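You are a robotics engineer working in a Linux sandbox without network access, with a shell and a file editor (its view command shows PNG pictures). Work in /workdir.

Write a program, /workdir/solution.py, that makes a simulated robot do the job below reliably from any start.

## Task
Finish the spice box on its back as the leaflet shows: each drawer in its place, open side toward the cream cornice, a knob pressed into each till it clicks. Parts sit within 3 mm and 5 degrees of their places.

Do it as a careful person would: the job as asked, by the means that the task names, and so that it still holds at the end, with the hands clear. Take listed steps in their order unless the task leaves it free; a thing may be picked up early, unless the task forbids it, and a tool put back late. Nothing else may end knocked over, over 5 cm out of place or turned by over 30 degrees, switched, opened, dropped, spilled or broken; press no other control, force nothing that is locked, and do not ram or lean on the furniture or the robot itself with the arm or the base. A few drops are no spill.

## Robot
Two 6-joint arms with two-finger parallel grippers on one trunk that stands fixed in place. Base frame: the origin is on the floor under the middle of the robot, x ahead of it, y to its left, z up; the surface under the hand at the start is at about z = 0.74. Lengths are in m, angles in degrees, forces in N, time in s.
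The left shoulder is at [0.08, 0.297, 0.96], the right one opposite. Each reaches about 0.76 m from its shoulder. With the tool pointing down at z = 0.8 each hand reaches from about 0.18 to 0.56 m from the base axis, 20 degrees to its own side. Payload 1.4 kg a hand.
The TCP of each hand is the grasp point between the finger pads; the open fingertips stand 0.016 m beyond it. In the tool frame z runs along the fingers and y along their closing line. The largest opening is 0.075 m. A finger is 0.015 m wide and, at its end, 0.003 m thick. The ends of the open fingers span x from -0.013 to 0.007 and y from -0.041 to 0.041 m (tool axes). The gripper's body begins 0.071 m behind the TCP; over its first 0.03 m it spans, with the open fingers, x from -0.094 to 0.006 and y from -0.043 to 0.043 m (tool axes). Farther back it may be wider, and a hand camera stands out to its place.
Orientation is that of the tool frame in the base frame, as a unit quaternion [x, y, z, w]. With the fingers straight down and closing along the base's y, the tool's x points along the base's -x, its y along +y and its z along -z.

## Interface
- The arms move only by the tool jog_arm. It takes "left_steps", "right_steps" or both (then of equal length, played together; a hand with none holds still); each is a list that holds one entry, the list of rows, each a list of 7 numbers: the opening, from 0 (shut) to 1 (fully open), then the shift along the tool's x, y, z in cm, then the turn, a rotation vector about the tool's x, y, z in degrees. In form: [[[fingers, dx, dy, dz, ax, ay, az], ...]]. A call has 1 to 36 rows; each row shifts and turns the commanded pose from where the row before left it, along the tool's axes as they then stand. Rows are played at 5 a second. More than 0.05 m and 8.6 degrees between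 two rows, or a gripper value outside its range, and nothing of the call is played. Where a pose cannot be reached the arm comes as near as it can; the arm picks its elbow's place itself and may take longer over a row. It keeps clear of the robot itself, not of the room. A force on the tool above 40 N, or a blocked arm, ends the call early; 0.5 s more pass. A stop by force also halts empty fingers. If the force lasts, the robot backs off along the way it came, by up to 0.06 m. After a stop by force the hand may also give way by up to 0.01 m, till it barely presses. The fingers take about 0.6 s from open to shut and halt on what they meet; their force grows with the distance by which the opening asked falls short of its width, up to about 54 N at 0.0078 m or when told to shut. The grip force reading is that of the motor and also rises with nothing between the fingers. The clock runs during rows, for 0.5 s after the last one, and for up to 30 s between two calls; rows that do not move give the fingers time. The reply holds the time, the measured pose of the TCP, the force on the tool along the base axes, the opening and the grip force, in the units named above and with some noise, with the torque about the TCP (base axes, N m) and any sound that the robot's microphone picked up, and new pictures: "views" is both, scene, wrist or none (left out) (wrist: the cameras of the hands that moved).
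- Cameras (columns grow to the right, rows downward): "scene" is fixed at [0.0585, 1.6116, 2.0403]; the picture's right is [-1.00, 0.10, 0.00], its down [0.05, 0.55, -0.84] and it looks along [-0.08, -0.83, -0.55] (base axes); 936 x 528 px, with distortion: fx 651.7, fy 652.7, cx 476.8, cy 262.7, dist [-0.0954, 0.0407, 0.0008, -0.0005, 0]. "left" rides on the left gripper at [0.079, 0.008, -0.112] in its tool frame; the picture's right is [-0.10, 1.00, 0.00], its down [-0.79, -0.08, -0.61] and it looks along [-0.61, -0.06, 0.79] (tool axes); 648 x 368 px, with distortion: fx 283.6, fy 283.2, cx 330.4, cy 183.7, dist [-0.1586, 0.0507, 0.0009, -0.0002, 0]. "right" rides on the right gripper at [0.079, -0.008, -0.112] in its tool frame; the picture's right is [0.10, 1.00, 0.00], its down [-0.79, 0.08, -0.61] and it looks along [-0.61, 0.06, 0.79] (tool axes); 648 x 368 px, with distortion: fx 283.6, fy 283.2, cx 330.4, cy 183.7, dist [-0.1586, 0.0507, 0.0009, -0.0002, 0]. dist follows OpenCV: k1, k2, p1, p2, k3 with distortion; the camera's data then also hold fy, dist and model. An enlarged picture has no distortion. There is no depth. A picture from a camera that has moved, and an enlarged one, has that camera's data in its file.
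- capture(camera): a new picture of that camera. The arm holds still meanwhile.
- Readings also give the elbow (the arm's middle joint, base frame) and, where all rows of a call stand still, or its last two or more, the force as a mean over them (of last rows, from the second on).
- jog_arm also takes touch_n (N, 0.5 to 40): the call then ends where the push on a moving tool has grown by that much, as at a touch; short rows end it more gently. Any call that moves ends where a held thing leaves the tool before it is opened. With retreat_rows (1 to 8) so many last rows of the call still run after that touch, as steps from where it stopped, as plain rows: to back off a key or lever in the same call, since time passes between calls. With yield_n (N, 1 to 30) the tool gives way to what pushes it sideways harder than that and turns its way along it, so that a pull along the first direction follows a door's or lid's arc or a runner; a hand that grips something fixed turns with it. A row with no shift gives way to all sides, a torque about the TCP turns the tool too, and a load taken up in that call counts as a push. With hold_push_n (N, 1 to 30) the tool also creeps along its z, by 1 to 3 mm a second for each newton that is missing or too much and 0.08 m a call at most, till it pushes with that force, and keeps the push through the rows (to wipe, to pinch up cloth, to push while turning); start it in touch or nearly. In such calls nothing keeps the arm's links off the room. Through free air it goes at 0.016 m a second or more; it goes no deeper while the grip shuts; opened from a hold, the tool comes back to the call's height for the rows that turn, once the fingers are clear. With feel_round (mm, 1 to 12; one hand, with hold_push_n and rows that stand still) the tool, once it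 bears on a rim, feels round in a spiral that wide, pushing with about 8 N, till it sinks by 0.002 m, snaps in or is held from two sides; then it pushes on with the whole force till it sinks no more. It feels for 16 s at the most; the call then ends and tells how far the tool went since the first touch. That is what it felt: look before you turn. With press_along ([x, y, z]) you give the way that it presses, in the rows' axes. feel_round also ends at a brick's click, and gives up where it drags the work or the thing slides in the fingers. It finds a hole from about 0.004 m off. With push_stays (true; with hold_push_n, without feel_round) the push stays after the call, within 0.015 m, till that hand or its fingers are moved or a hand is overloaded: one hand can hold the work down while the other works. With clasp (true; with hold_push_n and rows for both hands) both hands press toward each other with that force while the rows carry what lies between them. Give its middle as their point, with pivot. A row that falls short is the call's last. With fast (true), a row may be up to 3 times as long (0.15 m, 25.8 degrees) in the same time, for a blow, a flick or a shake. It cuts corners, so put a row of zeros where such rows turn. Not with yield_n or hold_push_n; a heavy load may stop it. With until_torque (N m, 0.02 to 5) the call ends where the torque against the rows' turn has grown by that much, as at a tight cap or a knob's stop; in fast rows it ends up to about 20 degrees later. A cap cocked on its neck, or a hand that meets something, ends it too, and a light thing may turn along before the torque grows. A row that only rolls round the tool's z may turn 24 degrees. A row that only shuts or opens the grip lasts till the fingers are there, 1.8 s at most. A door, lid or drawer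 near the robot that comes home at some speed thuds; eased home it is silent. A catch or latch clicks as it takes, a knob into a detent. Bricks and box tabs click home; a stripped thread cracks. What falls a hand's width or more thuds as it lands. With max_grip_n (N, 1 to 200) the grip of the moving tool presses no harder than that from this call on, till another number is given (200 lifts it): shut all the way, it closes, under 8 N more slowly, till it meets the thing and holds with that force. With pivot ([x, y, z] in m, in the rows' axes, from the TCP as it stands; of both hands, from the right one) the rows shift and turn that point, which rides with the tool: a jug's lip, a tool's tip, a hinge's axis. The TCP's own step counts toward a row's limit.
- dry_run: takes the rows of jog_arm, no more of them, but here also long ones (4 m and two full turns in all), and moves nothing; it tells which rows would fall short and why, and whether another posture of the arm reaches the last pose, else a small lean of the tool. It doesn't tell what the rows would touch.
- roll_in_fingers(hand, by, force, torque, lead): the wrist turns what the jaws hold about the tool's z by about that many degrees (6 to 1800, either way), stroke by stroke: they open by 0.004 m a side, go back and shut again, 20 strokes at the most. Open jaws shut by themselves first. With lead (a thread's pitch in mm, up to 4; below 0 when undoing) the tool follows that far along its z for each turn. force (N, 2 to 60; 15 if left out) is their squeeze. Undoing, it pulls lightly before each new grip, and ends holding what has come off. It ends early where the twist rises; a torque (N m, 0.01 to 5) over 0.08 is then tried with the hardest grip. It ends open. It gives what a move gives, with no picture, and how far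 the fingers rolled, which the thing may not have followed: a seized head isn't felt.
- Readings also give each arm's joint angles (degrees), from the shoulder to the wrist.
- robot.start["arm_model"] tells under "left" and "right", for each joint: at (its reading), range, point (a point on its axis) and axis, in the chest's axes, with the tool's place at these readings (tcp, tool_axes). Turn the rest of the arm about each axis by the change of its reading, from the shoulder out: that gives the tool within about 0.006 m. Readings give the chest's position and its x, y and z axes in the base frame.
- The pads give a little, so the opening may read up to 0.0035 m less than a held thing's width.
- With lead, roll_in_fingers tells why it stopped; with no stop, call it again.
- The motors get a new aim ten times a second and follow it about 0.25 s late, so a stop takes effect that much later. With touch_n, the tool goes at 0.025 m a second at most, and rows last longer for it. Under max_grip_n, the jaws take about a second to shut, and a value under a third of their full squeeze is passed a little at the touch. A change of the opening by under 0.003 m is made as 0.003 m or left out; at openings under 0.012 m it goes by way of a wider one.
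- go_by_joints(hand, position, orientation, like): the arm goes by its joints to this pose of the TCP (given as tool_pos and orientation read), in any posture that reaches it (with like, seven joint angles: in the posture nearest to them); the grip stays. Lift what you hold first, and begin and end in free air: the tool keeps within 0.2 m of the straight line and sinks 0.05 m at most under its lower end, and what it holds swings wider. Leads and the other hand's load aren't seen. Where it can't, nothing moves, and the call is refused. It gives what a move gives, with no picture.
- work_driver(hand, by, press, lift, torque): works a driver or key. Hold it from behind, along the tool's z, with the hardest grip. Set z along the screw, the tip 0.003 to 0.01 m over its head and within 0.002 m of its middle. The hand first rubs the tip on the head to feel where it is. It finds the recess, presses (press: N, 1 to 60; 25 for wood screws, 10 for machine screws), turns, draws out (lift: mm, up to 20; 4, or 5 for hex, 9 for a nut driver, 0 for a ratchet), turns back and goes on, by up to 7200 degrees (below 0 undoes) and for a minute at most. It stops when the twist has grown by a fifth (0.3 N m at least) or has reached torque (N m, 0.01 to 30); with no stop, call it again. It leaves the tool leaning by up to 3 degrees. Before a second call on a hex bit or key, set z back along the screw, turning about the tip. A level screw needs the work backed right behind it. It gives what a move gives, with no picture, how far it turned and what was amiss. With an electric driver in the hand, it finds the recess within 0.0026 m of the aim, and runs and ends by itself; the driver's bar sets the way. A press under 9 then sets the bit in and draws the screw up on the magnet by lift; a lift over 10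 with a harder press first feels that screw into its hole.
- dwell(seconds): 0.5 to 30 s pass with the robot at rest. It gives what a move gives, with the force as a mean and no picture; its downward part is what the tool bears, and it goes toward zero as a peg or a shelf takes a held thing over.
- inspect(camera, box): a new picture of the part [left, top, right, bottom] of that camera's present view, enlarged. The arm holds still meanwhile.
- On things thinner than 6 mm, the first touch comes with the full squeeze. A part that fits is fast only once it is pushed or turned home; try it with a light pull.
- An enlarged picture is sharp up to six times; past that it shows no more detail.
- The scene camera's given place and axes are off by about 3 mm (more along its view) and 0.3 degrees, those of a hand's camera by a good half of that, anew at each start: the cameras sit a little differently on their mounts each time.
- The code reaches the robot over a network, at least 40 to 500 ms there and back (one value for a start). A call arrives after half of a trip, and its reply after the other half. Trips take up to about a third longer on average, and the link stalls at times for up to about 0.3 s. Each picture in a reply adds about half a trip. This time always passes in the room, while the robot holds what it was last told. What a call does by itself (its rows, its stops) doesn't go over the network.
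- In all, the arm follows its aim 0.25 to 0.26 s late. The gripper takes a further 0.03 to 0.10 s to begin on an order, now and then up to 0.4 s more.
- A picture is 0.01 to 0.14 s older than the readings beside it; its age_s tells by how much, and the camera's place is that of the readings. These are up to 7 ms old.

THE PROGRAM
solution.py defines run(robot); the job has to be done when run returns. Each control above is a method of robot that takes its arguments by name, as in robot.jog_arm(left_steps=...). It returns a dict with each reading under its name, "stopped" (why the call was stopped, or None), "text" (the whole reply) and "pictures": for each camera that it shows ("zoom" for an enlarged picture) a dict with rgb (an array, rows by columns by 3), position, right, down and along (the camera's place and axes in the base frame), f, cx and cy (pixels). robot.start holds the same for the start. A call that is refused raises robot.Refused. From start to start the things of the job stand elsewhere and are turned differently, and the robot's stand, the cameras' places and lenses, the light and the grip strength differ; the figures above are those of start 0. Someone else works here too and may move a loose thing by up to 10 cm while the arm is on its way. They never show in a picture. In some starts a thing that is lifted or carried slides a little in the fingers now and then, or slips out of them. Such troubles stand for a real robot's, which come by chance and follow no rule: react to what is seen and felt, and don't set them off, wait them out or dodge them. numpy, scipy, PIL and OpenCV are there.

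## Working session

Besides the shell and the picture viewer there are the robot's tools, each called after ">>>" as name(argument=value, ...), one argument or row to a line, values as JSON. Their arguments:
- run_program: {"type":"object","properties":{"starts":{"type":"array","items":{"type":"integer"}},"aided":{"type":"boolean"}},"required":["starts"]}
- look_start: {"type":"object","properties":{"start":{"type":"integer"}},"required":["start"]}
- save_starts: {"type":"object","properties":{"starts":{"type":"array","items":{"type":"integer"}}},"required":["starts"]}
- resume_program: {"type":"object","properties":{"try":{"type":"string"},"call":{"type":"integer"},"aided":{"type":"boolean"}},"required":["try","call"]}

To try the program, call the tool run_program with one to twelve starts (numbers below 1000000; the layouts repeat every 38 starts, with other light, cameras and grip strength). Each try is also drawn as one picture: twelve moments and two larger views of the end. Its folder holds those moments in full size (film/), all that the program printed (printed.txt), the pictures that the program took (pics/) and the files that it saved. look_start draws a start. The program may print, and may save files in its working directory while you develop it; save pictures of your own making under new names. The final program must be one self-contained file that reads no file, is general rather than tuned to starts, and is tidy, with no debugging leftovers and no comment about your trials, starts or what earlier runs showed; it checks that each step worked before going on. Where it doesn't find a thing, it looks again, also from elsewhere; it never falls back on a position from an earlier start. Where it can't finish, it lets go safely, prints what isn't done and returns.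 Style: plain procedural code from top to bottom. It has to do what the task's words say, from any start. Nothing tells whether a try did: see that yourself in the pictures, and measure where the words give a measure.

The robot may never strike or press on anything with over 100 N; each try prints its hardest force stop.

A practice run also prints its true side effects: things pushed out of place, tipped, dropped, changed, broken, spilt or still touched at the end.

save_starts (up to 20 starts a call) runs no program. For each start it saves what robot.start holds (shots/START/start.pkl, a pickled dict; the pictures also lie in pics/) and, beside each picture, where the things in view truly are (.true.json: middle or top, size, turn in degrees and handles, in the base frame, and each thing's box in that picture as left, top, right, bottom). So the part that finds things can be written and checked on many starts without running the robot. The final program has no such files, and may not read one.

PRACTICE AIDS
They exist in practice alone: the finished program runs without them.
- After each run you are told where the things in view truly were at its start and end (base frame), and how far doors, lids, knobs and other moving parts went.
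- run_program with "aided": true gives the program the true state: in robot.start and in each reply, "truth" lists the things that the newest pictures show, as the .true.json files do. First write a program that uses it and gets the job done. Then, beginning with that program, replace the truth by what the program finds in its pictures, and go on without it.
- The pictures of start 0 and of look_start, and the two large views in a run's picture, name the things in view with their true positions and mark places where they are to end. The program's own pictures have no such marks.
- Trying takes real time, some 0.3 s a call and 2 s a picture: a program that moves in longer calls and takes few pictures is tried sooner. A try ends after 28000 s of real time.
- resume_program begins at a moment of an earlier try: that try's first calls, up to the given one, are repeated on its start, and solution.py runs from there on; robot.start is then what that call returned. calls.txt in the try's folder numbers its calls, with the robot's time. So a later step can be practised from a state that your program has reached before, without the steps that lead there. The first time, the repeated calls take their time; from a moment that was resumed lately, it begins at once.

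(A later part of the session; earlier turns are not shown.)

View /workdir/v/a.png

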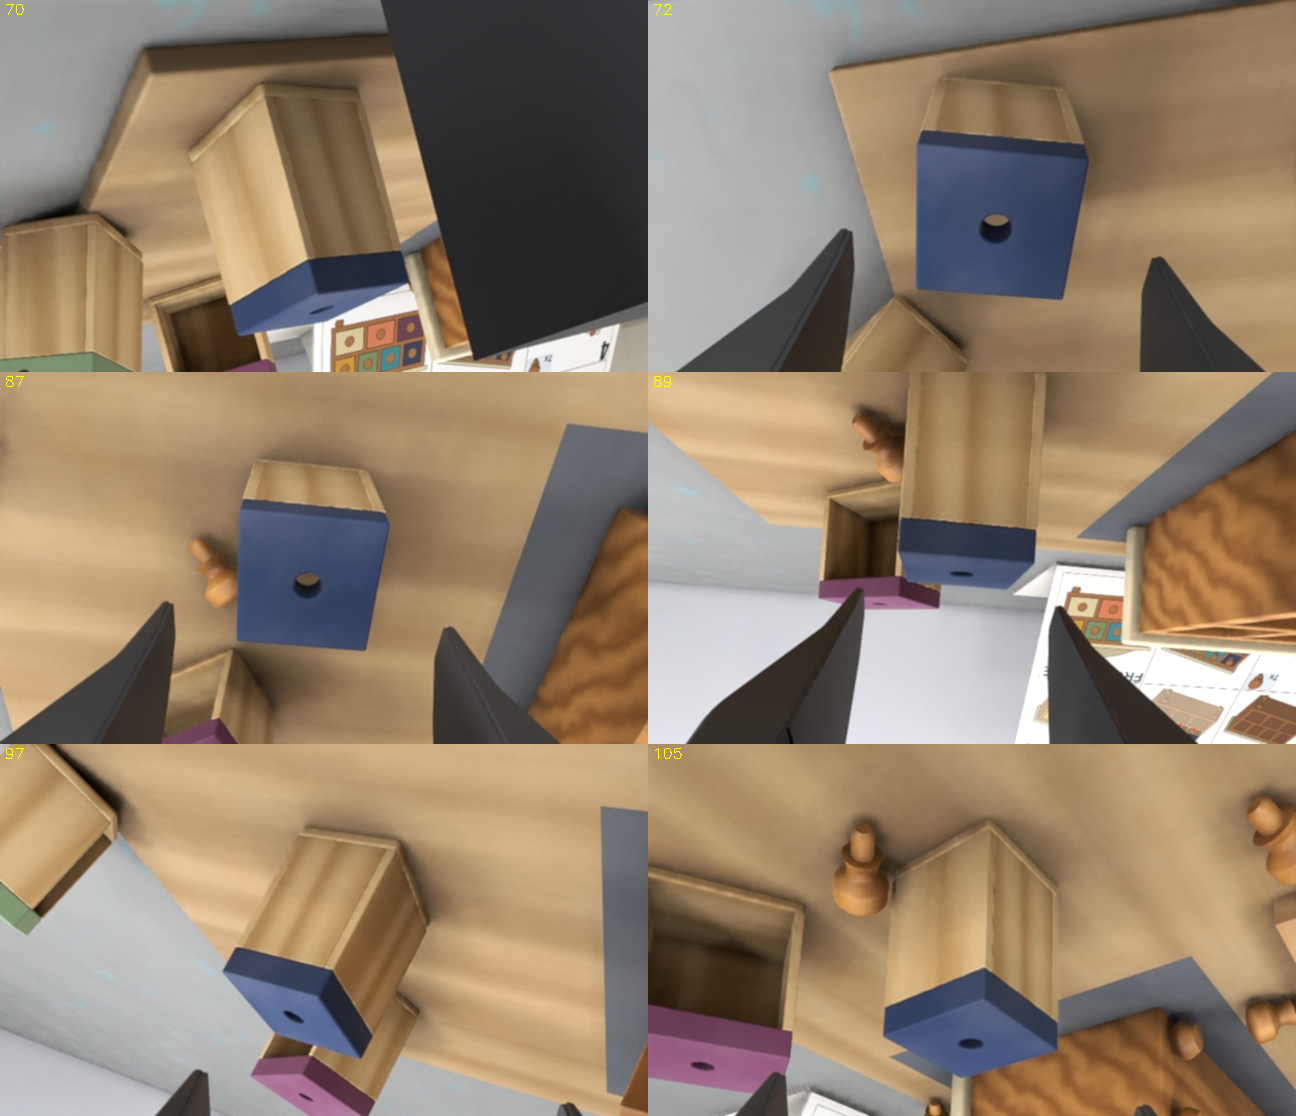

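```bash
cd /workdir; ls; ls src dev; wc -l src/*.py; cat src/p1_base.py
```

```text
b.sh
build.py
dev
grid.py
mont.py
pics
runs
shots
solution.py
src
start0
v
dev:
__pycache__
ba0.pkl
ba0.py
ba1.pkl
ba1.py
ba2.pkl
ba2.py
ba3.py
dimk.py
dimk2.py
dims.py
ed.py
err0.pkl
err0.py
err1.py
err2.py
err3.py
fing0.py
g0.py
grip0.py
kin.py
kin0.py
plan.py
rnd.py
show.py
steps.py
steps2.py
t0.py
t1.py
t2.py
t3.py
t4.py
t5.py
tbeam.py
tbeam2.py
tbody.py
tbody2.py
tfar.py
th.py
th2.py
tk1.py
tn2.py
tnone.py
tplan.py
trl.py
v1.py
v2.py
v3.py
vis0.py

src:
dbg.py
p1_base.py
p2_vision.py
p3_things.py
p4_plan.py
p5_work.py
p6_run.py
t_feel.py
t_ilc.py
t_knob.py
t_meas.py
t_probe.py
t_res.py
t_run.py
t_step.py
t_survey.py
t_tilt.py
    43 src/dbg.py
   465 src/p1_base.py
   312 src/p2_vision.py
   389 src/p3_things.py
   184 src/p4_plan.py
   564 src/p5_work.py
    29 src/p6_run.py
    26 src/t_feel.py
    33 src/t_ilc.py
    86 src/t_knob.py
    26 src/t_meas.py
    24 src/t_probe.py
    16 src/t_res.py
    14 src/t_run.py
    20 src/t_step.py
    30 src/t_survey.py
    42 src/t_tilt.py
  2303 total
"""Finish the spice box: seven drawers into their cells, then a knob pressed into each.

Places are kept in the box's frame: the origin is the middle of its face, x points to the cornice and z up.
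Each arm first learns its own errors from pictures of the box; all else is then measured with the hand cameras.
"""
import functools
import itertools
from types import SimpleNamespace

import cv2
import numpy as np
from scipy.spatial.transform import Rotation

MM, DEG = 0.001, np.pi / 180
UP = np.array([0.0, 0.0, 1.0])

# The work: sizes of the parts, and the cell that the leaflet gives to each drawer.
FACE_HEIGHT, BOARD, TABLE = 0.825, -76 * MM, -85 * MM
CELLS = {"blue": (27.5, 82.5), "teal": (27.5, 27.5), "green": (27.5, -27.5), "yellow": (27.5, -82.5),
         "purple": (-27.5, 73.33), "orange": (-27.5, 0.0), "cream": (-27.5, -73.33)}
CARCASS = np.array([(-61, -116, -76), (61, 116, 0)]) * MM
CORNICE = np.array([(61, -124, -76), (70, 124, 8)]) * MM
CREST = np.array([(70, -110, -76), (101, 110, -55)]) * MM
FEET = np.array([(-74, -112, -76), (-61, 112, -4)]) * MM
RACK = np.array([(-160, -170, -76), (-130, 170, -64)]) * MM
PLANK = np.array([(-195, -400, -85), (135, 400, -76)]) * MM
KNOB_SEAT, PEG_END, DRAWER_FOOT = 14.5 * MM, -24.5 * MM * UP, -70 * MM * UP
AREA = np.array([(-230, -540), (220, 540)]) * MM

# The arms: joint ranges, the wrist's place in the tool frame, and how far each joint trails and jumps.
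SHOULDERS = {"left": (0.06, 0.3, 0.96), "right": (0.06, -0.3, 0.96)}
BEAM = np.array([(-0.2, -0.44, 0.76), (0.15, 0.44, 0.855)])
WRIST = np.array([-44.0, 0.0, -166.2]) * MM
LOWEST = np.array([-148, -88, 2, -88, -88, -118]) * DEG
HIGHEST = np.array([148, 118, 175, 88, 88, 118]) * DEG
TRAIL = np.array([0.42, 1.6, 1.0, 1.35, 1.2, 1.0]) * DEG
USUAL_TRAILS = np.array([(-0.35, -0.1, -0.3, -1.3, -1.1, -1.0), (0.35, 0.5, -0.2, 1.3, 1.1, 1.0)]) * DEG
TRAILS_PER_LOAD = np.array([(0, -0.2, -0.18, -0.3, 0, 0), (0, 0.09, 0.19, 0, 0, 0)]) * DEG
JUMP = np.array([0.35, 0.55, 0.6, 0.5, 0.45, 0.35]) * DEG
STIFFNESS = np.array([80.0, 80, 80, 10, 10, 10])
# Under a light pull a joint gives by these shares of it: at once, and over five seconds.
FLEX, CREEP = np.array([0.4, 0.05, 0.12, 0.12, 0.04, 0.08]), np.array([0.35, 0.04, 0.1, 0.04, 0.01, 0.02])
EASE = 0.55 * TRAIL * (FLEX + CREEP)
ROW_UNITS = np.r_[[DEG] * 3, [10 * MM] * 3]
FULL_OPENING, PAD, FINGERTIP = 75 * MM, np.array([-2.5, 0, 9.5]) * MM, np.array([-2.5, 0, 16]) * MM

# An arm's errors: joint offsets, sag per N m, gear play, the stand's place and the camera's seat.
OFFSET, SAG, PLAY, STAND, SEAT = (slice(k, k + 6) for k in range(0, 30, 6))
ERROR_UNITS = np.r_[[DEG] * 21, [MM] * 3, [DEG] * 3, [MM] * 3]
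USUAL_ERRORS = ERROR_UNITS * np.r_[[0] * 6, 0, 0.055, 0.02, 0.35, 0.55, 0, -0.14, -0.05, -0.02, -0.08, -0.13, -0.1,
                                   0, -0.9, 0, 0, 0, 0, [0] * 6]
ERROR_SPREAD = ERROR_UNITS * np.r_[0.5, 0.4, 0.6, 4, 1.5, 2.5, 0.01, 0.02, 0.03, 0.15, 0.2, 0.01, [0.03] * 6,
                                   0.2, 0.3, 1, 40, 40, 10, 0.17, 0.17, 0.17, 1.7, 1.7, 3]
VIEW_SCATTER = np.diag(np.r_[[0.1 * DEG] * 3, [0.4 * MM] * 3] ** 2)


# ---------------------------------------------------------------- poses

def pose(rotation, position):
    shape = np.broadcast_shapes(np.shape(rotation)[:-2], np.shape(position)[:-1])
    out = np.zeros(shape + (4, 4))
    out[..., :3, :3], out[..., :3, 3], out[..., 3, 3] = rotation, position, 1
    return out


def shift(position):
    return pose(np.eye(3), position)


def turn(axis, angle):
    vector = np.multiply.outer(angle, np.eye(3)["xyz".index(axis)])
    return twist(np.concatenate([vector, 0 * vector], -1))


def twist(motion):
    """The pose for a rotation vector followed by a position."""
    motion = np.asarray(motion, float)
    rotation = Rotation.from_rotvec(motion[..., :3].reshape(-1, 3)).as_matrix()
    return pose(rotation.reshape(motion.shape[:-1] + (3, 3)), motion[..., 3:])


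def untwist(frame):
    vector = Rotation.from_matrix(frame[..., :3, :3].reshape(-1, 3, 3)).as_rotvec()
    return np.concatenate([vector.reshape(frame.shape[:-2] + (3,)), frame[..., :3, 3]], -1)


def inverse(frame):
    back = np.swapaxes(frame[..., :3, :3], -1, -2)
    return pose(back, -(back @ frame[..., :3, 3:])[..., 0])


def carried(frame, points):
    """Points of a frame (or of each of several frames) in the outer frame."""
    origin = frame[..., :3, 3] if np.ndim(points) == 1 else frame[..., None, :3, 3]
    return points @ np.swapaxes(frame[..., :3, :3], -1, -2) + origin


def length(vectors):
    return np.linalg.norm(vectors, axis=-1)


def unit(vectors):
    return vectors / np.maximum(length(vectors), 1e-12)[..., None]


def corners(block):
    return np.array(list(itertools.product(*np.transpose(block))))


def lattice(low, high, step):
    axes = [np.linspace(a, b, int(np.ceil((b - a) / step)) + 1) for a, b in zip(low, high)]
    return np.stack(np.meshgrid(*axes, indexing="ij"), -1).reshape(-1, len(axes))


def crossed(points, eye, block):
    """Whether a block lies between the points and the eye."""
    way = np.where(abs(eye - points) < 1e-9, 1e-9, eye - points)
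    low, high = (block[0] + 0.3 * MM - points) / way, (block[1] - 0.3 * MM - points) / way
    enter, leave = np.minimum(low, high).max(-1), np.maximum(low, high).min(-1)
    return (leave > np.maximum(enter, 0)) & (enter < 1)


# ---------------------------------------------------------------- the arm's geometry and its errors

def forward(joints):
    """The tool's pose, seen from the shoulder."""
    swing, upper, elbow, wrist, side, roll = (joints[..., k, None] for k in range(6))
    outward = np.concatenate([np.cos(swing), np.sin(swing), 0 * swing], -1)
    pitch = upper + elbow + wrist
    links = [np.sin(a) * outward + np.cos(a) * UP
             for a in (upper, upper + elbow - 13.76 * DEG, pitch, pitch + np.pi / 2)]
    centre = 0.02 * outward + 0.264 * links[0] + 0.2522 * links[1] + 0.074 * links[2]
    z = np.cos(side) * links[2] + np.sin(side) * np.cross(UP, outward)
    x = np.cos(roll) * links[3] + np.sin(roll) * np.cross(z, links[3])
    rotation = np.stack([x, np.cross(z, x), z], -1)
    return pose(rotation, centre - rotation @ WRIST)


def backward(tool):
    """The joints for a pose seen from the shoulder, and how far the elbow is from being stretched."""
    centre, x, z = carried(tool, WRIST), tool[..., :3, 0], tool[..., :3, 2]
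    swing = np.arctan2(centre[..., 1], centre[..., 0])
    cos, sin = np.cos(swing), np.sin(swing)
    pitch = np.arctan2(z[..., 0] * cos + z[..., 1] * sin, z[..., 2]) % (2 * np.pi)
    side = np.arcsin(np.clip(z[..., 1] * cos - z[..., 0] * sin, -1, 1))
    unrolled = np.stack([np.cos(pitch) * cos, np.cos(pitch) * sin, -np.sin(pitch)], -1)
    roll = np.arctan2((x * np.cross(z, unrolled)).sum(-1), (x * unrolled).sum(-1))
    out = length(centre[..., :2]) - 0.02 - 0.074 * np.sin(pitch)
    rise = centre[..., 2] - 0.074 * np.cos(pitch)
    bend = np.arccos(np.clip((out ** 2 + rise ** 2 - 0.264 ** 2 - 0.2522 ** 2) / (2 * 0.264 * 0.2522), -1, 1))
    upper = np.arctan2(out, rise) - np.arctan2(0.2522 * np.sin(bend), 0.264 + 0.2522 * np.cos(bend))
    elbow = bend + 13.76 * DEG
    return np.stack([swing, upper, elbow, pitch - upper - elbow, side, roll], -1), bend


def gravity(joints):
    """The torque of the arm's weight on each joint."""
    upper, elbow, wrist, side = (joints[..., k] for k in range(1, 5))
    pitch = upper + elbow + wrist
    on_wrist = np.sin(pitch) * (1.0 + 0.52 * np.cos(side))
    on_elbow = on_wrist + 5.2 * np.sin(upper + elbow - 13.76 * DEG)
    return np.stack([0 * side, on_elbow + 8.3 * np.sin(upper), on_elbow, on_wrist,
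                     0.52 * np.sin(side) * np.cos(pitch), 0 * side], -1)


def deflection(errors, joints, way):
    """How far the links stand from where the motors read."""
    return errors[OFFSET] + errors[SAG] * gravity(joints) + errors[PLAY] * way


def tool_at(arm, joints, way=0, errors=None):
    errors = arm.errors if errors is None else errors
    return arm.root @ twist(errors[STAND]) @ forward(joints + deflection(errors, joints, way))


def trunk(arm):
    """The robot's base frame."""
    return arm.root @ twist(arm.errors[STAND]) @ shift(-arm.shoulder)


def tool_now(arm):
    return tool_at(arm, arm.joints, arm.way)


def camera_at(arm, joints, way=0, errors=None):
    errors = arm.errors if errors is None else errors
    return tool_at(arm, joints, way, errors) @ arm.mount @ twist(errors[SEAT])


def joints_for(arm, tool):
    """The readings that put the true tool at a pose, and the room left to the nearest joint's end."""
    links, bend = backward(inverse(arm.root @ twist(arm.errors[STAND])) @ tool)
    joints = links - deflection(arm.errors, links - deflection(arm.errors, links, 0), 0)
    return joints, np.minimum(np.minimum(joints - LOWEST, HIGHEST - joints).min(-1), bend - 8 * DEG)


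def error_slopes(arm, joints, way):
    """How the camera's pose changes with each of the arm's errors."""
    back = inverse(camera_at(arm, joints, way))
    return np.stack([untwist(camera_at(arm, joints, way, arm.errors + step) @ back) / 1e-6
                     for step in np.eye(30) * 1e-6], -1)


def camera_doubt(arm, joints, way=0):
    slopes = error_slopes(arm, joints, way)
    return slopes @ arm.doubt @ np.swapaxes(slopes, -1, -2) + VIEW_SCATTER


def calibrate(arm):
    """Fit the arm's errors to all its sights of the box."""
    joints, way, seen, weight = (np.array(column) for column in zip(*arm.sights))
    for _ in range(4):
        miss = untwist(seen @ inverse(camera_at(arm, joints, way)))
        slopes = error_slopes(arm, joints, way)
        trust = weight / (1 + np.einsum("ni,nij,nj->n", miss, weight, miss) / 30)[:, None, None]
        pull = np.swapaxes(slopes, 1, 2) @ trust
        arm.doubt = np.linalg.inv((pull @ slopes).sum(0) + np.diag(ERROR_SPREAD ** -2))
        arm.errors = arm.errors + arm.doubt @ ((pull @ miss[..., None]).sum(0)[:, 0]
                                               + (USUAL_ERRORS - arm.errors) / ERROR_SPREAD ** 2)


# ---------------------------------------------------------------- the hand's shape and what is in its way

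def hand_parts(opening):
    """Convex parts of the gripper in the tool frame: fingertips, finger roots, their slides and the body."""
    tip = [(3, 16, 3), (-8, 16, 3), (6, 6, 4), (-14, 8, 4), (8, -10, 7), (-25, -10, 7)]
    root = [(8, -10, 7), (-25, -10, 7), (11, -44, 22), (-46, -44, 22)]
    slide = [(11, -44, 22), (-94, -52, 22), (13, -75, 24), (-94, -75, 24)]
    parts = [np.array([(x * MM, side * (opening / 2 + outer * thick * MM), z * MM) for x, z, thick in shape
                       for outer in (0, 1)]) for shape in (tip, root, slide) for side in (1, -1)]
    return parts + [corners(np.array([(-94, -43, -90), (10, 43, -66)]) * MM)]


@functools.cache
def hand_points(opening):
    """Points on the hand's surface: those of the fingertips, and those of all the rest."""
    parts = hand_parts(opening)
    spans = [np.linspace(a, b, count) for part, count in zip(parts, (3, 3, 3, 3, 6, 6, 6))
             for a, b in itertools.combinations(part, 2)]
    points = np.vstack(spans)
    points = points[np.unique(np.round(points / (5 * MM)), axis=0, return_index=True)[1]]
    points = points[(points[:, 2] > -67 * MM) | (points[:, 0] > 9 * MM) | (abs(points[:, 1]) > 42 * MM)]
    ring = np.array([(np.cos(a), np.sin(a), 0) for a in np.arange(8) * np.pi / 4])
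    camera = np.array([(x, y, z) for x, z in ((90, -96), (104, -112), (88, -126), (74, -108)) for y in (-19, 0, 19)])
    rest = [points[points[:, 2] < -11 * MM], camera * MM, np.linspace((10, 0, -108), (70, 0, -108), 4) * MM,
            WRIST + 55 * MM * ring, WRIST + 32 * MM * ring + 50 * MM * UP]
    return points[points[:, 2] >= -11 * MM], np.vstack(rest)


def map_cells(points):
    return (np.clip((points[..., 0] + 0.7) / (2 * MM) + 0.5, 0, 599).astype(np.int32),
            np.clip((points[..., 1] + 0.9) / (2 * MM) + 0.5, 0, 899).astype(np.int32))


def raise_map(heights, points, top=None):
    """Raise the map to a solid's top all over its footprint."""
    patch = np.zeros(heights.shape, np.uint8)
    cv2.fillConvexPoly(patch, cv2.convexHull(np.column_stack(map_cells(points)[::-1])), 1)
    np.maximum(heights, points[:, 2].max() if top is None else top, out=heights, where=patch > 0)


def map_room(job, without=None):
    """Map the height of all that a hand could meet, grown sideways by 2, 6 and 12 mm."""
    heights = np.full((600, 900), TABLE, np.float32)
    for block in (PLANK, RACK, CARCASS, CORNICE, CREST, FEET):
        raise_map(heights, corners(block))
    for block in (BEAM, [(-0.2, -0.07, 0), (0.05, 0.07, 2)], [(0, 0.24, 0), (0.12, 0.36, 1.0)],
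                  [(0, -0.36, 0), (0.12, -0.24, 1.0)]):
        raise_map(heights, carried(trunk(job.arms[0]), corners(np.array(block))))
    x, y = np.meshgrid(np.arange(600) * 2 * MM - 0.7, np.arange(900) * 2 * MM - 0.9, indexing="ij")
    x, y, _ = carried(inverse(job.leaflet), np.dstack([x, y, 0 * x])).transpose(2, 0, 1)
    sheet = (abs(y) < (0.22 if job.surveyed else 0.35)) & (x < 0.25)
    np.maximum(heights, TABLE + np.minimum(2 * (x + 5 * MM), 0.275), out=heights, where=sheet)
    if not job.surveyed:
        raise_map(heights, np.c_[corners(AREA), np.zeros(4)])
    for thing in job.drawers + job.knobs:
        if thing is not without and thing.pose is not None:
            for part in thing.shape.solids:
                raise_map(heights, carried(thing.pose, part))
    job.heights = [cv2.dilate(heights, cv2.getStructuringElement(cv2.MORPH_ELLIPSE, (size, size)))
                   for size in (3, 7, 13)]


def headroom(heights, frames, points):
    """For each frame, how far the lowest of its points stands over the map."""
    out = np.empty(len(frames))
    for k in range(0, len(frames), 4000):
        placed = carried(frames[k:k + 4000].astype(np.float32), points.astype(np.float32))
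        out[k:k + 4000] = (placed[..., 2] - heights[map_cells(placed)]).min(-1)
    return out


# ---------------------------------------------------------------- moving an arm

def new_arm(name, start):
    arm = SimpleNamespace(name=name, shoulder=np.array(SHOULDERS[name]), errors=USUAL_ERRORS.copy(),
                          doubt=np.diag(ERROR_SPREAD ** 2), sights=[], way=np.zeros(6), joints=None,
                          trails=USUAL_TRAILS.copy(), grip=1.0, load=np.zeros((0, 3)), snaps=0)
    read(arm, start)
    side = 1 if name == "right" else -1
    arm.mount = pose(Rotation.from_matrix([[0.0975 * side, -0.7871, -0.6091], [0.9952, 0.0771 * side, 0.0597 * side],
                                           [0, -0.612, 0.7909]]).as_matrix(), (0.079, -0.00775 * side, -0.11235))
    arm.root = shift(arm.shoulder - (0.44, -0.06, FACE_HEIGHT))
    arm.lens_bias = start["pictures"][name]["position"] - arm.shoulder - (forward(arm.joints) @ arm.mount)[:3, 3]
    arm.aim = arm.joints.copy()
    return arm


def read(arm, reply):
    """Take the joints from the tool's reading and the dials together, and follow the play in their gears."""
    rotation = Rotation.from_quat(reply[arm.name + "_orientation"]).as_matrix()
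    told = pose(rotation, np.array(reply[arm.name + "_tool_pos"]) - arm.shoulder)
    side = 1 if arm.name == "right" else -1
    dials = np.array(reply[arm.name + "_joint angles"])[[0, 1, 3, 4, 5, 6]] - (0, 0, 0, 0, 90, 0)
    dials = dials * (side, 1, 1, 1, -side, side) * DEG
    misses = untwist(inverse(told) @ forward(dials + np.vstack([np.zeros(6), np.eye(6) * 1e-5]))) * (1, 1, 1, 15, 15, 15)
    slopes = (misses[1:] - misses[0]) / 1e-5
    joints = dials - np.linalg.solve(slopes @ slopes.T + np.eye(6), slopes @ misses[0])
    if arm.joints is not None:
        arm.way = np.clip(arm.way + (joints - arm.joints) / (0.15 * DEG), -1, 1)
    arm.joints, arm.opening = joints, reply[arm.name + "_gripper_width"]
    arm.snaps += any(sound in line for line in reply["text"].splitlines() if line.startswith("heard")
                     for sound in ("snap", "click"))
    arm.force, arm.text = np.array(reply[arm.name + "_ft_force"]), reply["text"]  #dbg


def regain_aim(job, arm):
    """Make the commanded pose known again by sending the arm to where it is."""
    here = forward(np.clip(arm.joints, LOWEST + DEG, HIGHEST - DEG))
    try:
        read(arm, job.robot.go_by_joints(hand=arm.name, position=(here[:3, 3] + arm.shoulder).tolist(),
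                                         orientation=Rotation.from_matrix(here[:3, :3]).as_quat().tolist()))
    except job.robot.Refused:
        log("regain refused")  #dbg
    arm.aim = backward(here)[0]


def play(job, arm, aims, grip=None, still=1, pace=1.0, **options):
    """Send the joints' aim through some postures. Tells whether all rows were played."""
    arm.grip = arm.grip if grip is None else float(np.clip(grip, 0, 1))
    path = [arm.aim]
    for aim in np.clip(np.reshape(aims, (-1, 6)), LOWEST + 0.3 * DEG, HIGHEST - 0.3 * DEG):
        frames = forward(np.linspace(path[-1], aim, 21))
        steps = untwist(inverse(frames[:-1]) @ frames[1:])
        count = 20 * max(length(steps[:, 3:]).max() / (40 * MM), length(steps[:, :3]).max() / (7.5 * DEG)) / pace
        path += list(np.linspace(path[-1], aim, max(int(np.ceil(count)), 1) + 1)[1:])
    commanded, rows = forward(arm.aim), []
    for frame in forward(np.array(path))[1:]:
        step = np.round(untwist(inverse(commanded) @ frame) / ROW_UNITS, 2)
        commanded = commanded @ twist(step * ROW_UNITS)
        rows.append([arm.grip, *np.roll(step, 3).tolist()])
    rows += [[arm.grip] + [0.0] * 6] * still
    for k in range(0, len(rows), 36):
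        reply = job.robot.jog_arm(**{arm.name + "_steps": [rows[k:k + 36]]}, **options)
        read(arm, reply)
        trace(job, arm, reply)  #dbg
        if reply["stopped"] or "out of reach" in reply["text"]:
            arm.halted = carried(tool_now(arm), PAD)
            regain_aim(job, arm)
            return False
    arm.aim = backward(commanded)[0]
    return True


def trail(arm, joints, way):
    """How far each joint trails its aim when it moves one way."""
    trails = arm.trails + TRAILS_PER_LOAD * gravity(joints)
    return np.where(way > 0, trails[1], trails[0])


def bearing(arm, tip, force):
    """How far the joints' aims must lead for a point of the tool to push with a force."""
    points = carried(tool_at(arm, arm.joints + np.vstack([np.zeros(6), np.eye(6) * 1e-5])), tip)
    return (points[1:] - points[0]) @ force / 1e-5 / STIFFNESS


def follow(job, arm, postures, pace=1.0, push=None, **options):
    """Bring the joints through some postures, each aim leading by what its joint trails and by a push."""
    aims, last = [], arm.joints
    for posture in np.reshape(postures, (-1, 6)):
        lead = trail(arm, posture, posture - last) * (abs(posture - last) > 0.02 * DEG)
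        aims += [last + lead] * (len(aims) == 0) + [posture + lead]
        before, last = last, posture
    if push is not None:
        return play(job, arm, aims + push, pace=pace, **options)
    done = play(job, arm, aims, pace=pace, **options)
    surprise = arm.aim - arm.joints - lead
    if done: DBG.trails.append((arm.name, arm.joints, last - before, arm.aim - arm.joints, pace, len(arm.load)))  #dbg
    telling = done & (abs(surprise) < TRAIL) & ((np.arange(6) > 0) | (pace < 0.5))
    arm.trails += 0.2 * surprise * telling * [last - before < -DEG, last - before > DEG]
    return done


def settle(job, arm, goal, tip, within, lean, gap=0.0, tries=12):
    """Bring a point of the tool to its place in a goal pose, or a gap above it on the shoulder's arc through it.

    A joint that has far to go is made to jump; the others creep under a pull too light to break them loose.
    """
    weights = 1 / np.r_[[lean] * 3, within, within, 0.6 * gap or within]
    pull, stuck = np.zeros(6), np.zeros(6)
    for attempt in range(tries + 1):
        frames = tool_at(arm, arm.joints + np.vstack([np.zeros(6), np.eye(6) * 1e-5]), arm.way)
        frames = np.concatenate([frames, goal[None]])
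        changes = np.c_[untwist(frames[1:] @ inverse(frames[0]))[:, :3],
                        carried(frames[1:], tip) - carried(frames[0], tip)]
        if gap:
            changes[:, :5] -= np.outer(changes[:, 5] / changes[1, 5], changes[1, :5])
            changes[6, 5] += gap
        slopes, miss = (changes[:6] * weights).T / 1e-5, changes[6] * weights
        off = max(length(miss[:3]), length(miss[3:5]), abs(miss[5]))
        if off < 1 or attempt == tries:
            log("  settle", attempt, changes[6] / np.r_[[DEG] * 3, [MM] * 3])  #dbg
            return off < 2
        step = np.linalg.solve(slopes.T @ slopes + np.diag(0.02 / EASE ** 2), slopes.T @ miss)
        way = np.sign(step)
        step -= arm.errors[PLAY] * (way - arm.way) * (abs(step) > 0.03 * DEG)
        lead, jumping, before = trail(arm, arm.joints, way), abs(step) > 0.65 * JUMP, arm.joints
        pull = np.clip((step + FLEX * pull) / (FLEX + CREEP), -0.55 * TRAIL, 0.55 * TRAIL) * ~jumping.any()
        stuck *= jumping & (way == np.sign(stuck))
        if not play(job, arm, before + pull + (step + lead + stuck) * jumping, still=1 if jumping.any() else 24):
            return False
        if DBG.verbose: log("     ", changes[6] / np.r_[[DEG] * 3, [MM] * 3], step / DEG, jumping * 1, (arm.joints - before) / DEG)  #dbg
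        stuck = np.where(abs(arm.joints - before) < 0.4 * JUMP, stuck + 0.6 * JUMP * way, 0)
    return False


def moving_points(arm):
    return np.vstack(hand_points(round(max(arm.opening, arm.grip * FULL_OPENING), 3)) + (arm.load,))


def travel(job, arm, goal):
    """Go to a posture through free air, straight or by way of higher postures."""
    points = moving_points(arm)
    for _ in range(2):
        lifts = np.array([(0, 0, 0, 0, 0, 0)] + [(0, -a, -b, c, 0, 0) for a, b, c in
                         ((5, 0, 0), (10, 0, 0), (18, 0, 0), (30, 0, 0), (5, 8, 4), (10, 16, 8), (16, 26, 12))]) * DEG
        ends = np.array([arm.joints, goal])
        vias = [(np.linspace(*ends, 4)[1:3] + lift) for lift in lifts]
        vias += [ends + (a, b) for a in lifts for b in lifts]
        routes = np.array([[ends[0], *np.clip(via, LOWEST + 3 * DEG, HIGHEST - 3 * DEG), ends[1]] for via in vias])
        samples = np.concatenate([np.linspace(routes[:, k], routes[:, k + 1], count, axis=1)
                                  for k, count in enumerate((10, 24, 10))], 1)
        frames = tool_at(arm, samples)
        room = headroom(job.heights[2], frames.reshape(-1, 4, 4), points).reshape(len(routes), -1)
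        gone = np.cumsum(length(np.diff(frames[..., :3, 3], axis=1, prepend=frames[:, :1, :3, 3])), 1)
        wanted = np.minimum(room[:, :1] + 0.4 * gone, room[:, -1:] + 0.4 * (gone[:, -1:] - gone))
        lack = np.maximum(np.minimum(wanted, 35 * MM) - room, 0).max(1)
        best = (gone[:, -1] + 30 * lack).argmin()
        if lack[best] > 10 * MM: log("  tight route", lack[best], room[best].min())  #dbg
        if follow(job, arm, routes[best, 1:], still=2):
            return True
    return False


def park(job, arm):
    side = np.sign(arm.shoulder[1])
    if abs(arm.joints[0] - side * 45 * DEG) > 5 * DEG or tool_now(arm)[2, 3] < 0.17:
        travel(job, arm, np.array([side * 45, 0, 88, 72, 0, 0]) * DEG)


def use(job, arm):
    """Clear the table's air for one arm."""
    if job.active not in (None, arm):
        park(job, job.active)
    job.active = arm
```

```bash
cd /workdir; cat src/p2_vision.py
```

```text
# ---------------------------------------------------------------- pictures and edges

def project(shot, points):
    """Pixels for points of the box's frame."""
    return pixels(shot, carried(inverse(shot.pose), points))


def pixels(lens, local):
    depth = np.maximum(local[..., 2], MM)
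    x, y = local[..., 0] / depth, local[..., 1] / depth
    k1, k2, p1, p2 = lens.dist[:4]
    radius = np.minimum(x * x + y * y, 4)
    scale = 1 + k1 * radius + k2 * radius ** 2
    return np.stack([x * scale + 2 * p1 * x * y + p2 * (radius + 2 * x * x),
                     y * scale + p1 * (radius + 2 * y * y) + 2 * p2 * x * y], -1) * lens.focus + lens.centre


def sample(image, spots, smooth=True):
    grid = np.clip(spots, -9, 4000).reshape(-1, spots.shape[-2], 2).astype(np.float32)
    values = cv2.remap(image, grid, None, cv2.INTER_LINEAR if smooth else cv2.INTER_NEAREST,
                       borderMode=cv2.BORDER_REPLICATE)
    return values.reshape(spots.shape[:-1] + image.shape[2:])


def in_view(shot, spots):
    return sample(shot.free, spots, False) > 0


def in_the_open(arm, points, eyes):
    """Which points neither the box nor the robot's beam hides from the eyes."""
    back = inverse(trunk(arm))
    return ~crossed(points, eyes, CARCASS - 4 * MM * UP) & ~crossed(carried(back, points), carried(back, eyes), BEAM)


def visible(shot, points):
    if len(points) == 0:
        return np.zeros(0, bool)
    return in_view(shot, project(shot, points)) & in_the_open(shot.arm, points, shot.pose[:3, 3])


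def develop(arm, picture):
    """A picture with its camera's true pose and a mask of where the hand does not cover it."""
    told = pose(Rotation.from_matrix(np.c_[picture["right"], picture["down"], picture["along"]]).as_matrix(),
                picture["position"] - arm.shoulder - arm.lens_bias)
    seat = inverse(forward(arm.joints) @ arm.mount) @ told
    shot = SimpleNamespace(arm=arm, joints=arm.joints, way=arm.way, seat=seat, rgb=picture["rgb"],
                           pose=camera_at(arm, arm.joints, arm.way) @ seat, zoom=picture["f"] / 284,
                           focus=np.array([picture["f"], picture.get("fy", picture["f"])]),
                           centre=np.array([picture["cx"], picture["cy"]]), dist=picture.get("dist", np.zeros(5)))
    shot.grain = max(1, shot.zoom / 2)
    shot.tone = cv2.GaussianBlur(np.sqrt(shot.rgb.astype(np.float32) / 255), (0, 0), 0.7 * shot.grain)
    shot.tool = tool_now(arm)
    covered = np.zeros(shot.rgb.shape[:2], np.uint8)
    for part in hand_parts(arm.opening):
        cv2.fillConvexPoly(covered, cv2.convexHull(project(shot, carried(shot.tool, part)).astype(np.int32)), 1)
    shot.free = (cv2.distanceTransform(1 - covered, cv2.DIST_L2, 3) > 4 * shot.zoom).astype(np.uint8)
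    cv2.rectangle(shot.free, (0, 0), (covered.shape[1] - 1, covered.shape[0] - 1), 0, 6)
    return shot


def photograph(job, arm, around=None):
    """A picture from a hand, whole or enlarged around some points."""
    if around is None:
        shot = develop(arm, job.robot.capture(camera=arm.name)["pictures"][arm.name])
    else:
        spots = pixels(arm.lens, carried(inverse(camera_at(arm, arm.joints, arm.way)), around))
        size = np.array(arm.lens.rgb.shape[1::-1])
        half = size / 2 * np.clip((np.ptp(spots, axis=0) / size).max(), 1 / 6, 0.7)
        middle = np.clip((spots.min(0) + spots.max(0)) / 2, half, size - half)
        box = np.r_[middle - half, middle + half].round().astype(int).tolist()
        shot = develop(arm, job.robot.inspect(camera=arm.name, box=box)["pictures"]["zoom"])
    keep(job, shot)  #dbg
    return shot


def rectangle(low, high, z):
    ring = [(low[0], low[1], z), (high[0], low[1], z), (high[0], high[1], z), (low[0], high[1], z)]
    return [(ring[k], ring[(k + 1) % 4]) for k in range(4)]


def circle(centre, radius, count):
    """Points on a level circle, with their directions."""
    angles = np.arange(count) * 2 * np.pi / count
    outward = np.c_[np.cos(angles), np.sin(angles), 0 * angles]
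    return np.c_[centre + radius * outward, np.cross(UP, outward)]


def dotted(lines, step):
    """Points along lines, with their directions."""
    dots = []
    for a, b in np.array(lines, float):
        count = max(3, int(length(b - a) / step))
        dots.append(np.c_[a + np.outer((np.arange(count) + 0.8) / (count + 0.6), b - a), [unit(b - a)] * count])
    return np.vstack(dots)


def face_lines():
    lines = rectangle(*CARCASS, 0)
    for x, y in CELLS.values():
        half = np.array([23.4, 23.3 if x > 0 else 32.5])
        lines += rectangle(((x, y) - half) * MM, ((x, y) + half) * MM, 0)
    return lines


def box_edges():
    sides = [((CARCASS[0, 0], y, 0), (CARCASS[0, 0], y, BOARD)) for y in CARCASS[:, 1]]
    near = face_lines() + sides + rectangle(*CORNICE, CORNICE[1, 2])[1:2]
    far = (rectangle(*CARCASS, -75 * MM) + rectangle(*RACK, RACK[1, 2]) + rectangle(*PLANK, -75.6 * MM)
           + rectangle((-0.09, -0.15), (0.1, 0.15), -75.6 * MM))
    holes = [circle((-0.145, 0.05 * k, RACK[1, 2]), 3.8 * MM, 8) for k in range(-3, 4)]
    return np.vstack([dotted(near, 6 * MM), dotted(far, 11 * MM)] + holes)


BOX_EDGES = box_edges()


def box_outline(eye):
    return BOX_EDGES[~crossed(BOX_EDGES[:, :3], eye, CARCASS) & ~crossed(BOX_EDGES[:, :3], eye, CORNICE)]


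def edges_in(shot, frame, outline):
    """An outline's points that a picture shows: in their own frame, as pixels, and the pixels' normals."""
    dots = outline(carried(inverse(frame), shot.pose[:3, 3]))
    placed = carried(frame, np.array([dots[:, :3], dots[:, :3] + 0.1 * MM * dots[:, 3:]]))
    spots, ahead = project(shot, placed)
    shown = visible(shot, placed[0])
    return dots[shown, :3], spots[shown], unit(ahead - spots)[shown, ::-1] * (-1, 1)


def nearest_edges(shot, spots, normals, reach):
    """How far along each normal a picture's edge lies, in grains, and how strong it is."""
    offsets = np.arange(-reach - 1, reach + 1.01, 0.5)
    across = spots[:, None] + offsets[:, None] * normals[:, None] * shot.grain
    along = (normals[:, ::-1] * (-1, 1))[:, None] * shot.grain
    profile = sum(sample(shot.tone, across + k * along) for k in (-1, 0, 1)) / 3
    slope = length(profile[:, 2:] - profile[:, :-2])
    before, peak, after = slope[:, :-2], slope[:, 1:-1], slope[:, 2:]
    merit = peak * (peak >= before) * (peak > after) * np.exp(-0.5 * (offsets[2:-2] / (0.8 * reach)) ** 2)
    best = np.arange(len(spots)), merit.argmax(1)
    bulge = np.minimum(before[best] - 2 * peak[best] + after[best], -1e-6)
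    return offsets[2:-2][best[1]] + np.clip(0.25 * (before[best] - after[best]) / bulge, -0.3, 0.3), merit[best]


def fit(outline, frame, shots, stiffness, reaches):
    """Move a frame till its outline lies on the pictures' edges. Gives the frame, its firmness and the hits."""
    start, firmness, hits = frame, np.zeros((6, 6)), np.zeros(0, bool)
    for reach in reaches:
        slopes, gaps, found = [], [], []
        for shot in shots:
            points, spots, normals = edges_in(shot, frame, outline)
            if len(points):
                gap, merit = nearest_edges(shot, spots, normals, reach)
                nudged = project(shot, carried(frame, points + 1e-5 * np.eye(3)[:, None]))
                push = ((nudged - spots) * normals).sum(-1).T / 1e-5 / shot.grain
                slopes, gaps, found = slopes + [np.c_[np.cross(points, push), push]], gaps + [gap], found + [merit]
        if not slopes:
            break
        slopes, gaps, found = np.vstack(slopes), np.concatenate(gaps), np.concatenate(found) > 0.01
        step, drift = np.zeros(6), untwist(inverse(start) @ frame)
        for scale in (0.6, 0.4, 0.25, 0.2, 0.2):
            pull = slopes.T * (found / (1 + ((gaps - slopes @ step) / (scale * reach)) ** 2))
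            firmness = pull @ slopes
            step = np.linalg.solve(firmness + stiffness, pull @ gaps - stiffness @ drift)
        frame, hits = frame @ twist(step), found & (abs(gaps - slopes @ step) < 0.6)
    return SimpleNamespace(pose=frame, firmness=firmness, hits=hits.sum(), share=hits.sum() / max(len(hits), 1))


def best_slide(shot, frame, outline, reach):
    """The shift in pixels that lays an outline best on a picture's edges, and how well."""
    _, spots, normals = edges_in(shot, frame, outline)
    if len(spots) < 8:
        return np.zeros(2), 0
    spots, normals = spots[::len(spots) // 200 + 1], normals[::len(spots) // 200 + 1]
    tone = cv2.GaussianBlur(shot.tone, (0, 0), shot.grain)
    slides = lattice((-reach, -reach), (reach, reach), 1.5) * shot.grain
    moved = spots + slides[:, None]
    change = length(sample(tone, moved + normals * shot.grain) - sample(tone, moved - normals * shot.grain))
    merit = (np.minimum(change, 0.08) * in_view(shot, moved)).mean(1)
    return slides[merit.argmax()], merit.max()


# ---------------------------------------------------------------- finding the box and learning the arms' errors

def anchor(shot, least=110):
    """Correct a picture's pose by the box's edges, and let the arm learn from it."""
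    arm = shot.arm
    doubt = camera_doubt(arm, shot.joints, shot.way)
    blur = 3 * np.sqrt(np.trace(doubt[3:, 3:])) / length(shot.pose[:3, 3]) * shot.focus[0] / shot.grain
    frame = np.eye(4)
    if blur > 5:
        slide = best_slide(shot, frame, box_outline, min(blur, 36))[0] / shot.focus[0]
        frame = shot.pose @ twist([-slide[1], slide[0], 0, 0, 0, 0]) @ inverse(shot.pose)
    match = fit(box_outline, frame, [shot], np.linalg.inv(doubt) / 4, (5, 4, 3, 2, 2) if blur > 5 else (3, 2, 2))
    log("  anchor", arm.name, f"blur {blur:.0f} hits {match.hits} share {match.share:.2f}", untwist(match.pose) / np.r_[[DEG] * 3, [MM] * 3])  #dbg
    if match.hits < least or match.share < 0.5:
        return False
    shot.pose = inverse(match.pose) @ shot.pose
    weight = np.linalg.inv(np.linalg.inv(match.firmness + np.eye(6)) + VIEW_SCATTER)
    arm.sights.append((shot.joints, shot.way, shot.pose @ inverse(shot.seat), weight))
    calibrate(arm)
    return True


def find_box(shot):
    """Search a picture from an arm of unknown errors for the box's face."""
    arm, step = shot.arm, 2 * MM
    pattern = np.zeros((2, 71, 126), np.float32)
    for a, b in (np.array(face_lines())[..., :2] + (0.07, 0.125)) / step:
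        cv2.line(pattern[int(a[1] == b[1])], a[::-1].round().astype(int), b[::-1].round().astype(int), 1)
    pattern = [cv2.GaussianBlur(lines, (0, 0), 1) for lines in pattern]
    plan = np.dstack([*np.meshgrid(np.arange(-0.26, 0.26, step), np.arange(-0.42, 0.42, step), indexing="ij"),
                      np.zeros((260, 420))])
    guesses = []
    for wrist, roll in itertools.product((-7.5, -4.5, -1.5, 1.5, 4.5, 7.5), (-3.5, 0, 3.5)):
        shot.pose = camera_at(arm, shot.joints + np.array([0, 0, 0, wrist, 0, roll]) * DEG) @ shot.seat
        spots = project(shot, plan)
        view, shown = sample(shot.tone[..., 0].copy(), spots), in_view(shot, spots)
        merit = sum(cv2.matchTemplate(np.minimum(abs(np.gradient(view, axis=k)), 0.04) * shown, pattern[k],
                                      cv2.TM_CCOEFF) for k in (0, 1))
        row, column = np.unravel_index(merit.argmax(), merit.shape)
        guesses.append((merit.max(), shift(-plan[row + 35, column + 62]) @ shot.pose))
    matches = []
    for _, camera in sorted(guesses, key=lambda guess: -guess[0])[:6]:
        shot.pose = camera
        match = fit(box_outline, np.eye(4), [shot], np.eye(6) * 1e3, (5, 5, 4, 3, 2, 2))
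        matches.append((match.hits, match.share, inverse(match.pose) @ camera, match.firmness))
    hits, share, shot.pose, firmness = max(matches, key=lambda match: match[0])
    log("  find_box", arm.name, [(int(m[0]), round(float(m[1]), 2)) for m in matches])  #dbg
    if hits < 230 or share < 0.6:
        return False
    weight = np.linalg.inv(np.linalg.inv(firmness) + VIEW_SCATTER)
    arm.sights.append((shot.joints, shot.way, shot.pose @ inverse(shot.seat), weight))
    arm.root = shift((shot.pose - camera_at(arm, shot.joints))[:3, 3] * (1, 1, 0)) @ arm.root
    for _ in range(4):
        calibrate(arm)
    return True


def viewpoints(job, arm, targets, near, far, clear=30 * MM, count=3000):
    """Postures from which the hand's camera sees one of some points over the fingers."""
    draw = job.random.uniform
    targets = np.reshape(targets, (-1, 3))
    targets = targets[job.random.integers(len(targets), size=count)]
    outward = targets - arm.root[:3, 3]
    tools = (turn("z", np.arctan2(outward[:, 1], outward[:, 0]) + draw(-1.7, 1.7, count))
             @ turn("y", np.pi - draw(-0.5, 0.9, count)) @ turn("x", draw(-0.6, 0.6, count)))
    rays = unit(np.c_[draw(-0.3, 0.3, count), draw(-0.45, -0.25, count), np.ones(count)])
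    sighted = carried(arm.mount, rays * draw(near, far, (count, 1)))
    tools[:, :3, 3] = targets - (tools[:, :3, :3] @ sighted[..., None])[..., 0]
    joints, room = joints_for(arm, tools)
    able = (room > 5 * DEG) & (abs(joints[:, 0]) < 80 * DEG) & (joints[:, 1] > -35 * DEG)
    joints, tools = joints[able], tools[able]
    return joints[headroom(job.heights[2], tools, np.vstack(hand_points(FULL_OPENING))) > clear][:400]


def sighted_from(arm, joints, points, far=0.42):
    """For each posture, which points its camera shows well."""
    cameras = camera_at(arm, joints)
    local, eyes = carried(inverse(cameras), points), cameras[:, None, :3, 3]
    return (in_view(arm.lens, pixels(arm.lens, local)) & (abs(local[..., 0]) < 0.85 * local[..., 2])
            & (length(local) < far) & (unit(eyes - points)[..., 2] > 0.5)
            & in_the_open(arm, points, eyes) & ~crossed(points, eyes, CORNICE))


def meet_box(job, arm):
    """Look from several places till the box is found."""
    side = np.sign(arm.shoulder[1])
    for x, y, z, heading, tilt in ((0.34, 0.14, 1.0, -35, 10), (0.4, 0.08, 1.0, -35, 15), (0.28, 0.1, 1.0, -40, 5),
                                   (0.36, 0.04, 1.0, -55, 15), (0.36, 0.25, 1.0, -50, 10), (0.3, 0.0, 1.0, -30, 5)):
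        tool = shift(np.array([x, side * y, z]) - arm.shoulder) @ turn("z", side * heading * DEG)
        follow(job, arm, backward(tool @ turn("y", np.pi - tilt * DEG))[0], still=2)
        shot = photograph(job, arm)
        if find_box(shot):
            job.shots.append(shot)
            return True
    return False


def study_box(job, arm, count):
    """Look at the box from the postures about which the arm's errors are least known."""
    marks = np.c_[lattice(CARCASS[0, :2], CARCASS[1, :2], 0.04), np.zeros(35)]
    postures = viewpoints(job, arm, marks * 0.5, 0.19, 0.36, count=6000)
    postures = postures[sighted_from(arm, postures, marks).mean(1) > 0.7]
    for _ in range(count):
        doubt = np.trace(camera_doubt(arm, postures)[:, 3:, 3:], axis1=1, axis2=2)
        best = (np.sqrt(doubt) * (1 - 0.05 * abs(postures - arm.joints).max(1))).argmax()
        travel(job, arm, postures[best])
        job.shots.append(photograph(job, arm))
        anchor(job.shots[-1])
        postures = np.delete(postures, best, 0)


def survey(job, arm, points, wanted):
    """Take pictures till each point has been shown as often as wanted. Gives what is still wanted."""
    postures = viewpoints(job, arm, points[wanted > 0], 0.24, 0.36) if wanted.max() > 0 else []
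    if len(postures) == 0:
        return wanted
    shown, chosen = sighted_from(arm, postures, points), []
    for _ in range(9):
        gain = shown @ np.maximum(wanted, 0) ** 2
        if gain.max() < 0.012 * len(points):
            break
        chosen.append(postures[gain.argmax()])
        wanted = wanted - shown[gain.argmax()]
        shown[abs(postures - chosen[-1]).max(1) < 15 * DEG] = False
    while chosen:
        travel(job, arm, chosen.pop(length(np.array(chosen) - arm.joints).argmin()))
        job.shots.append(photograph(job, arm))
        anchor(job.shots[-1])
    return wanted
```

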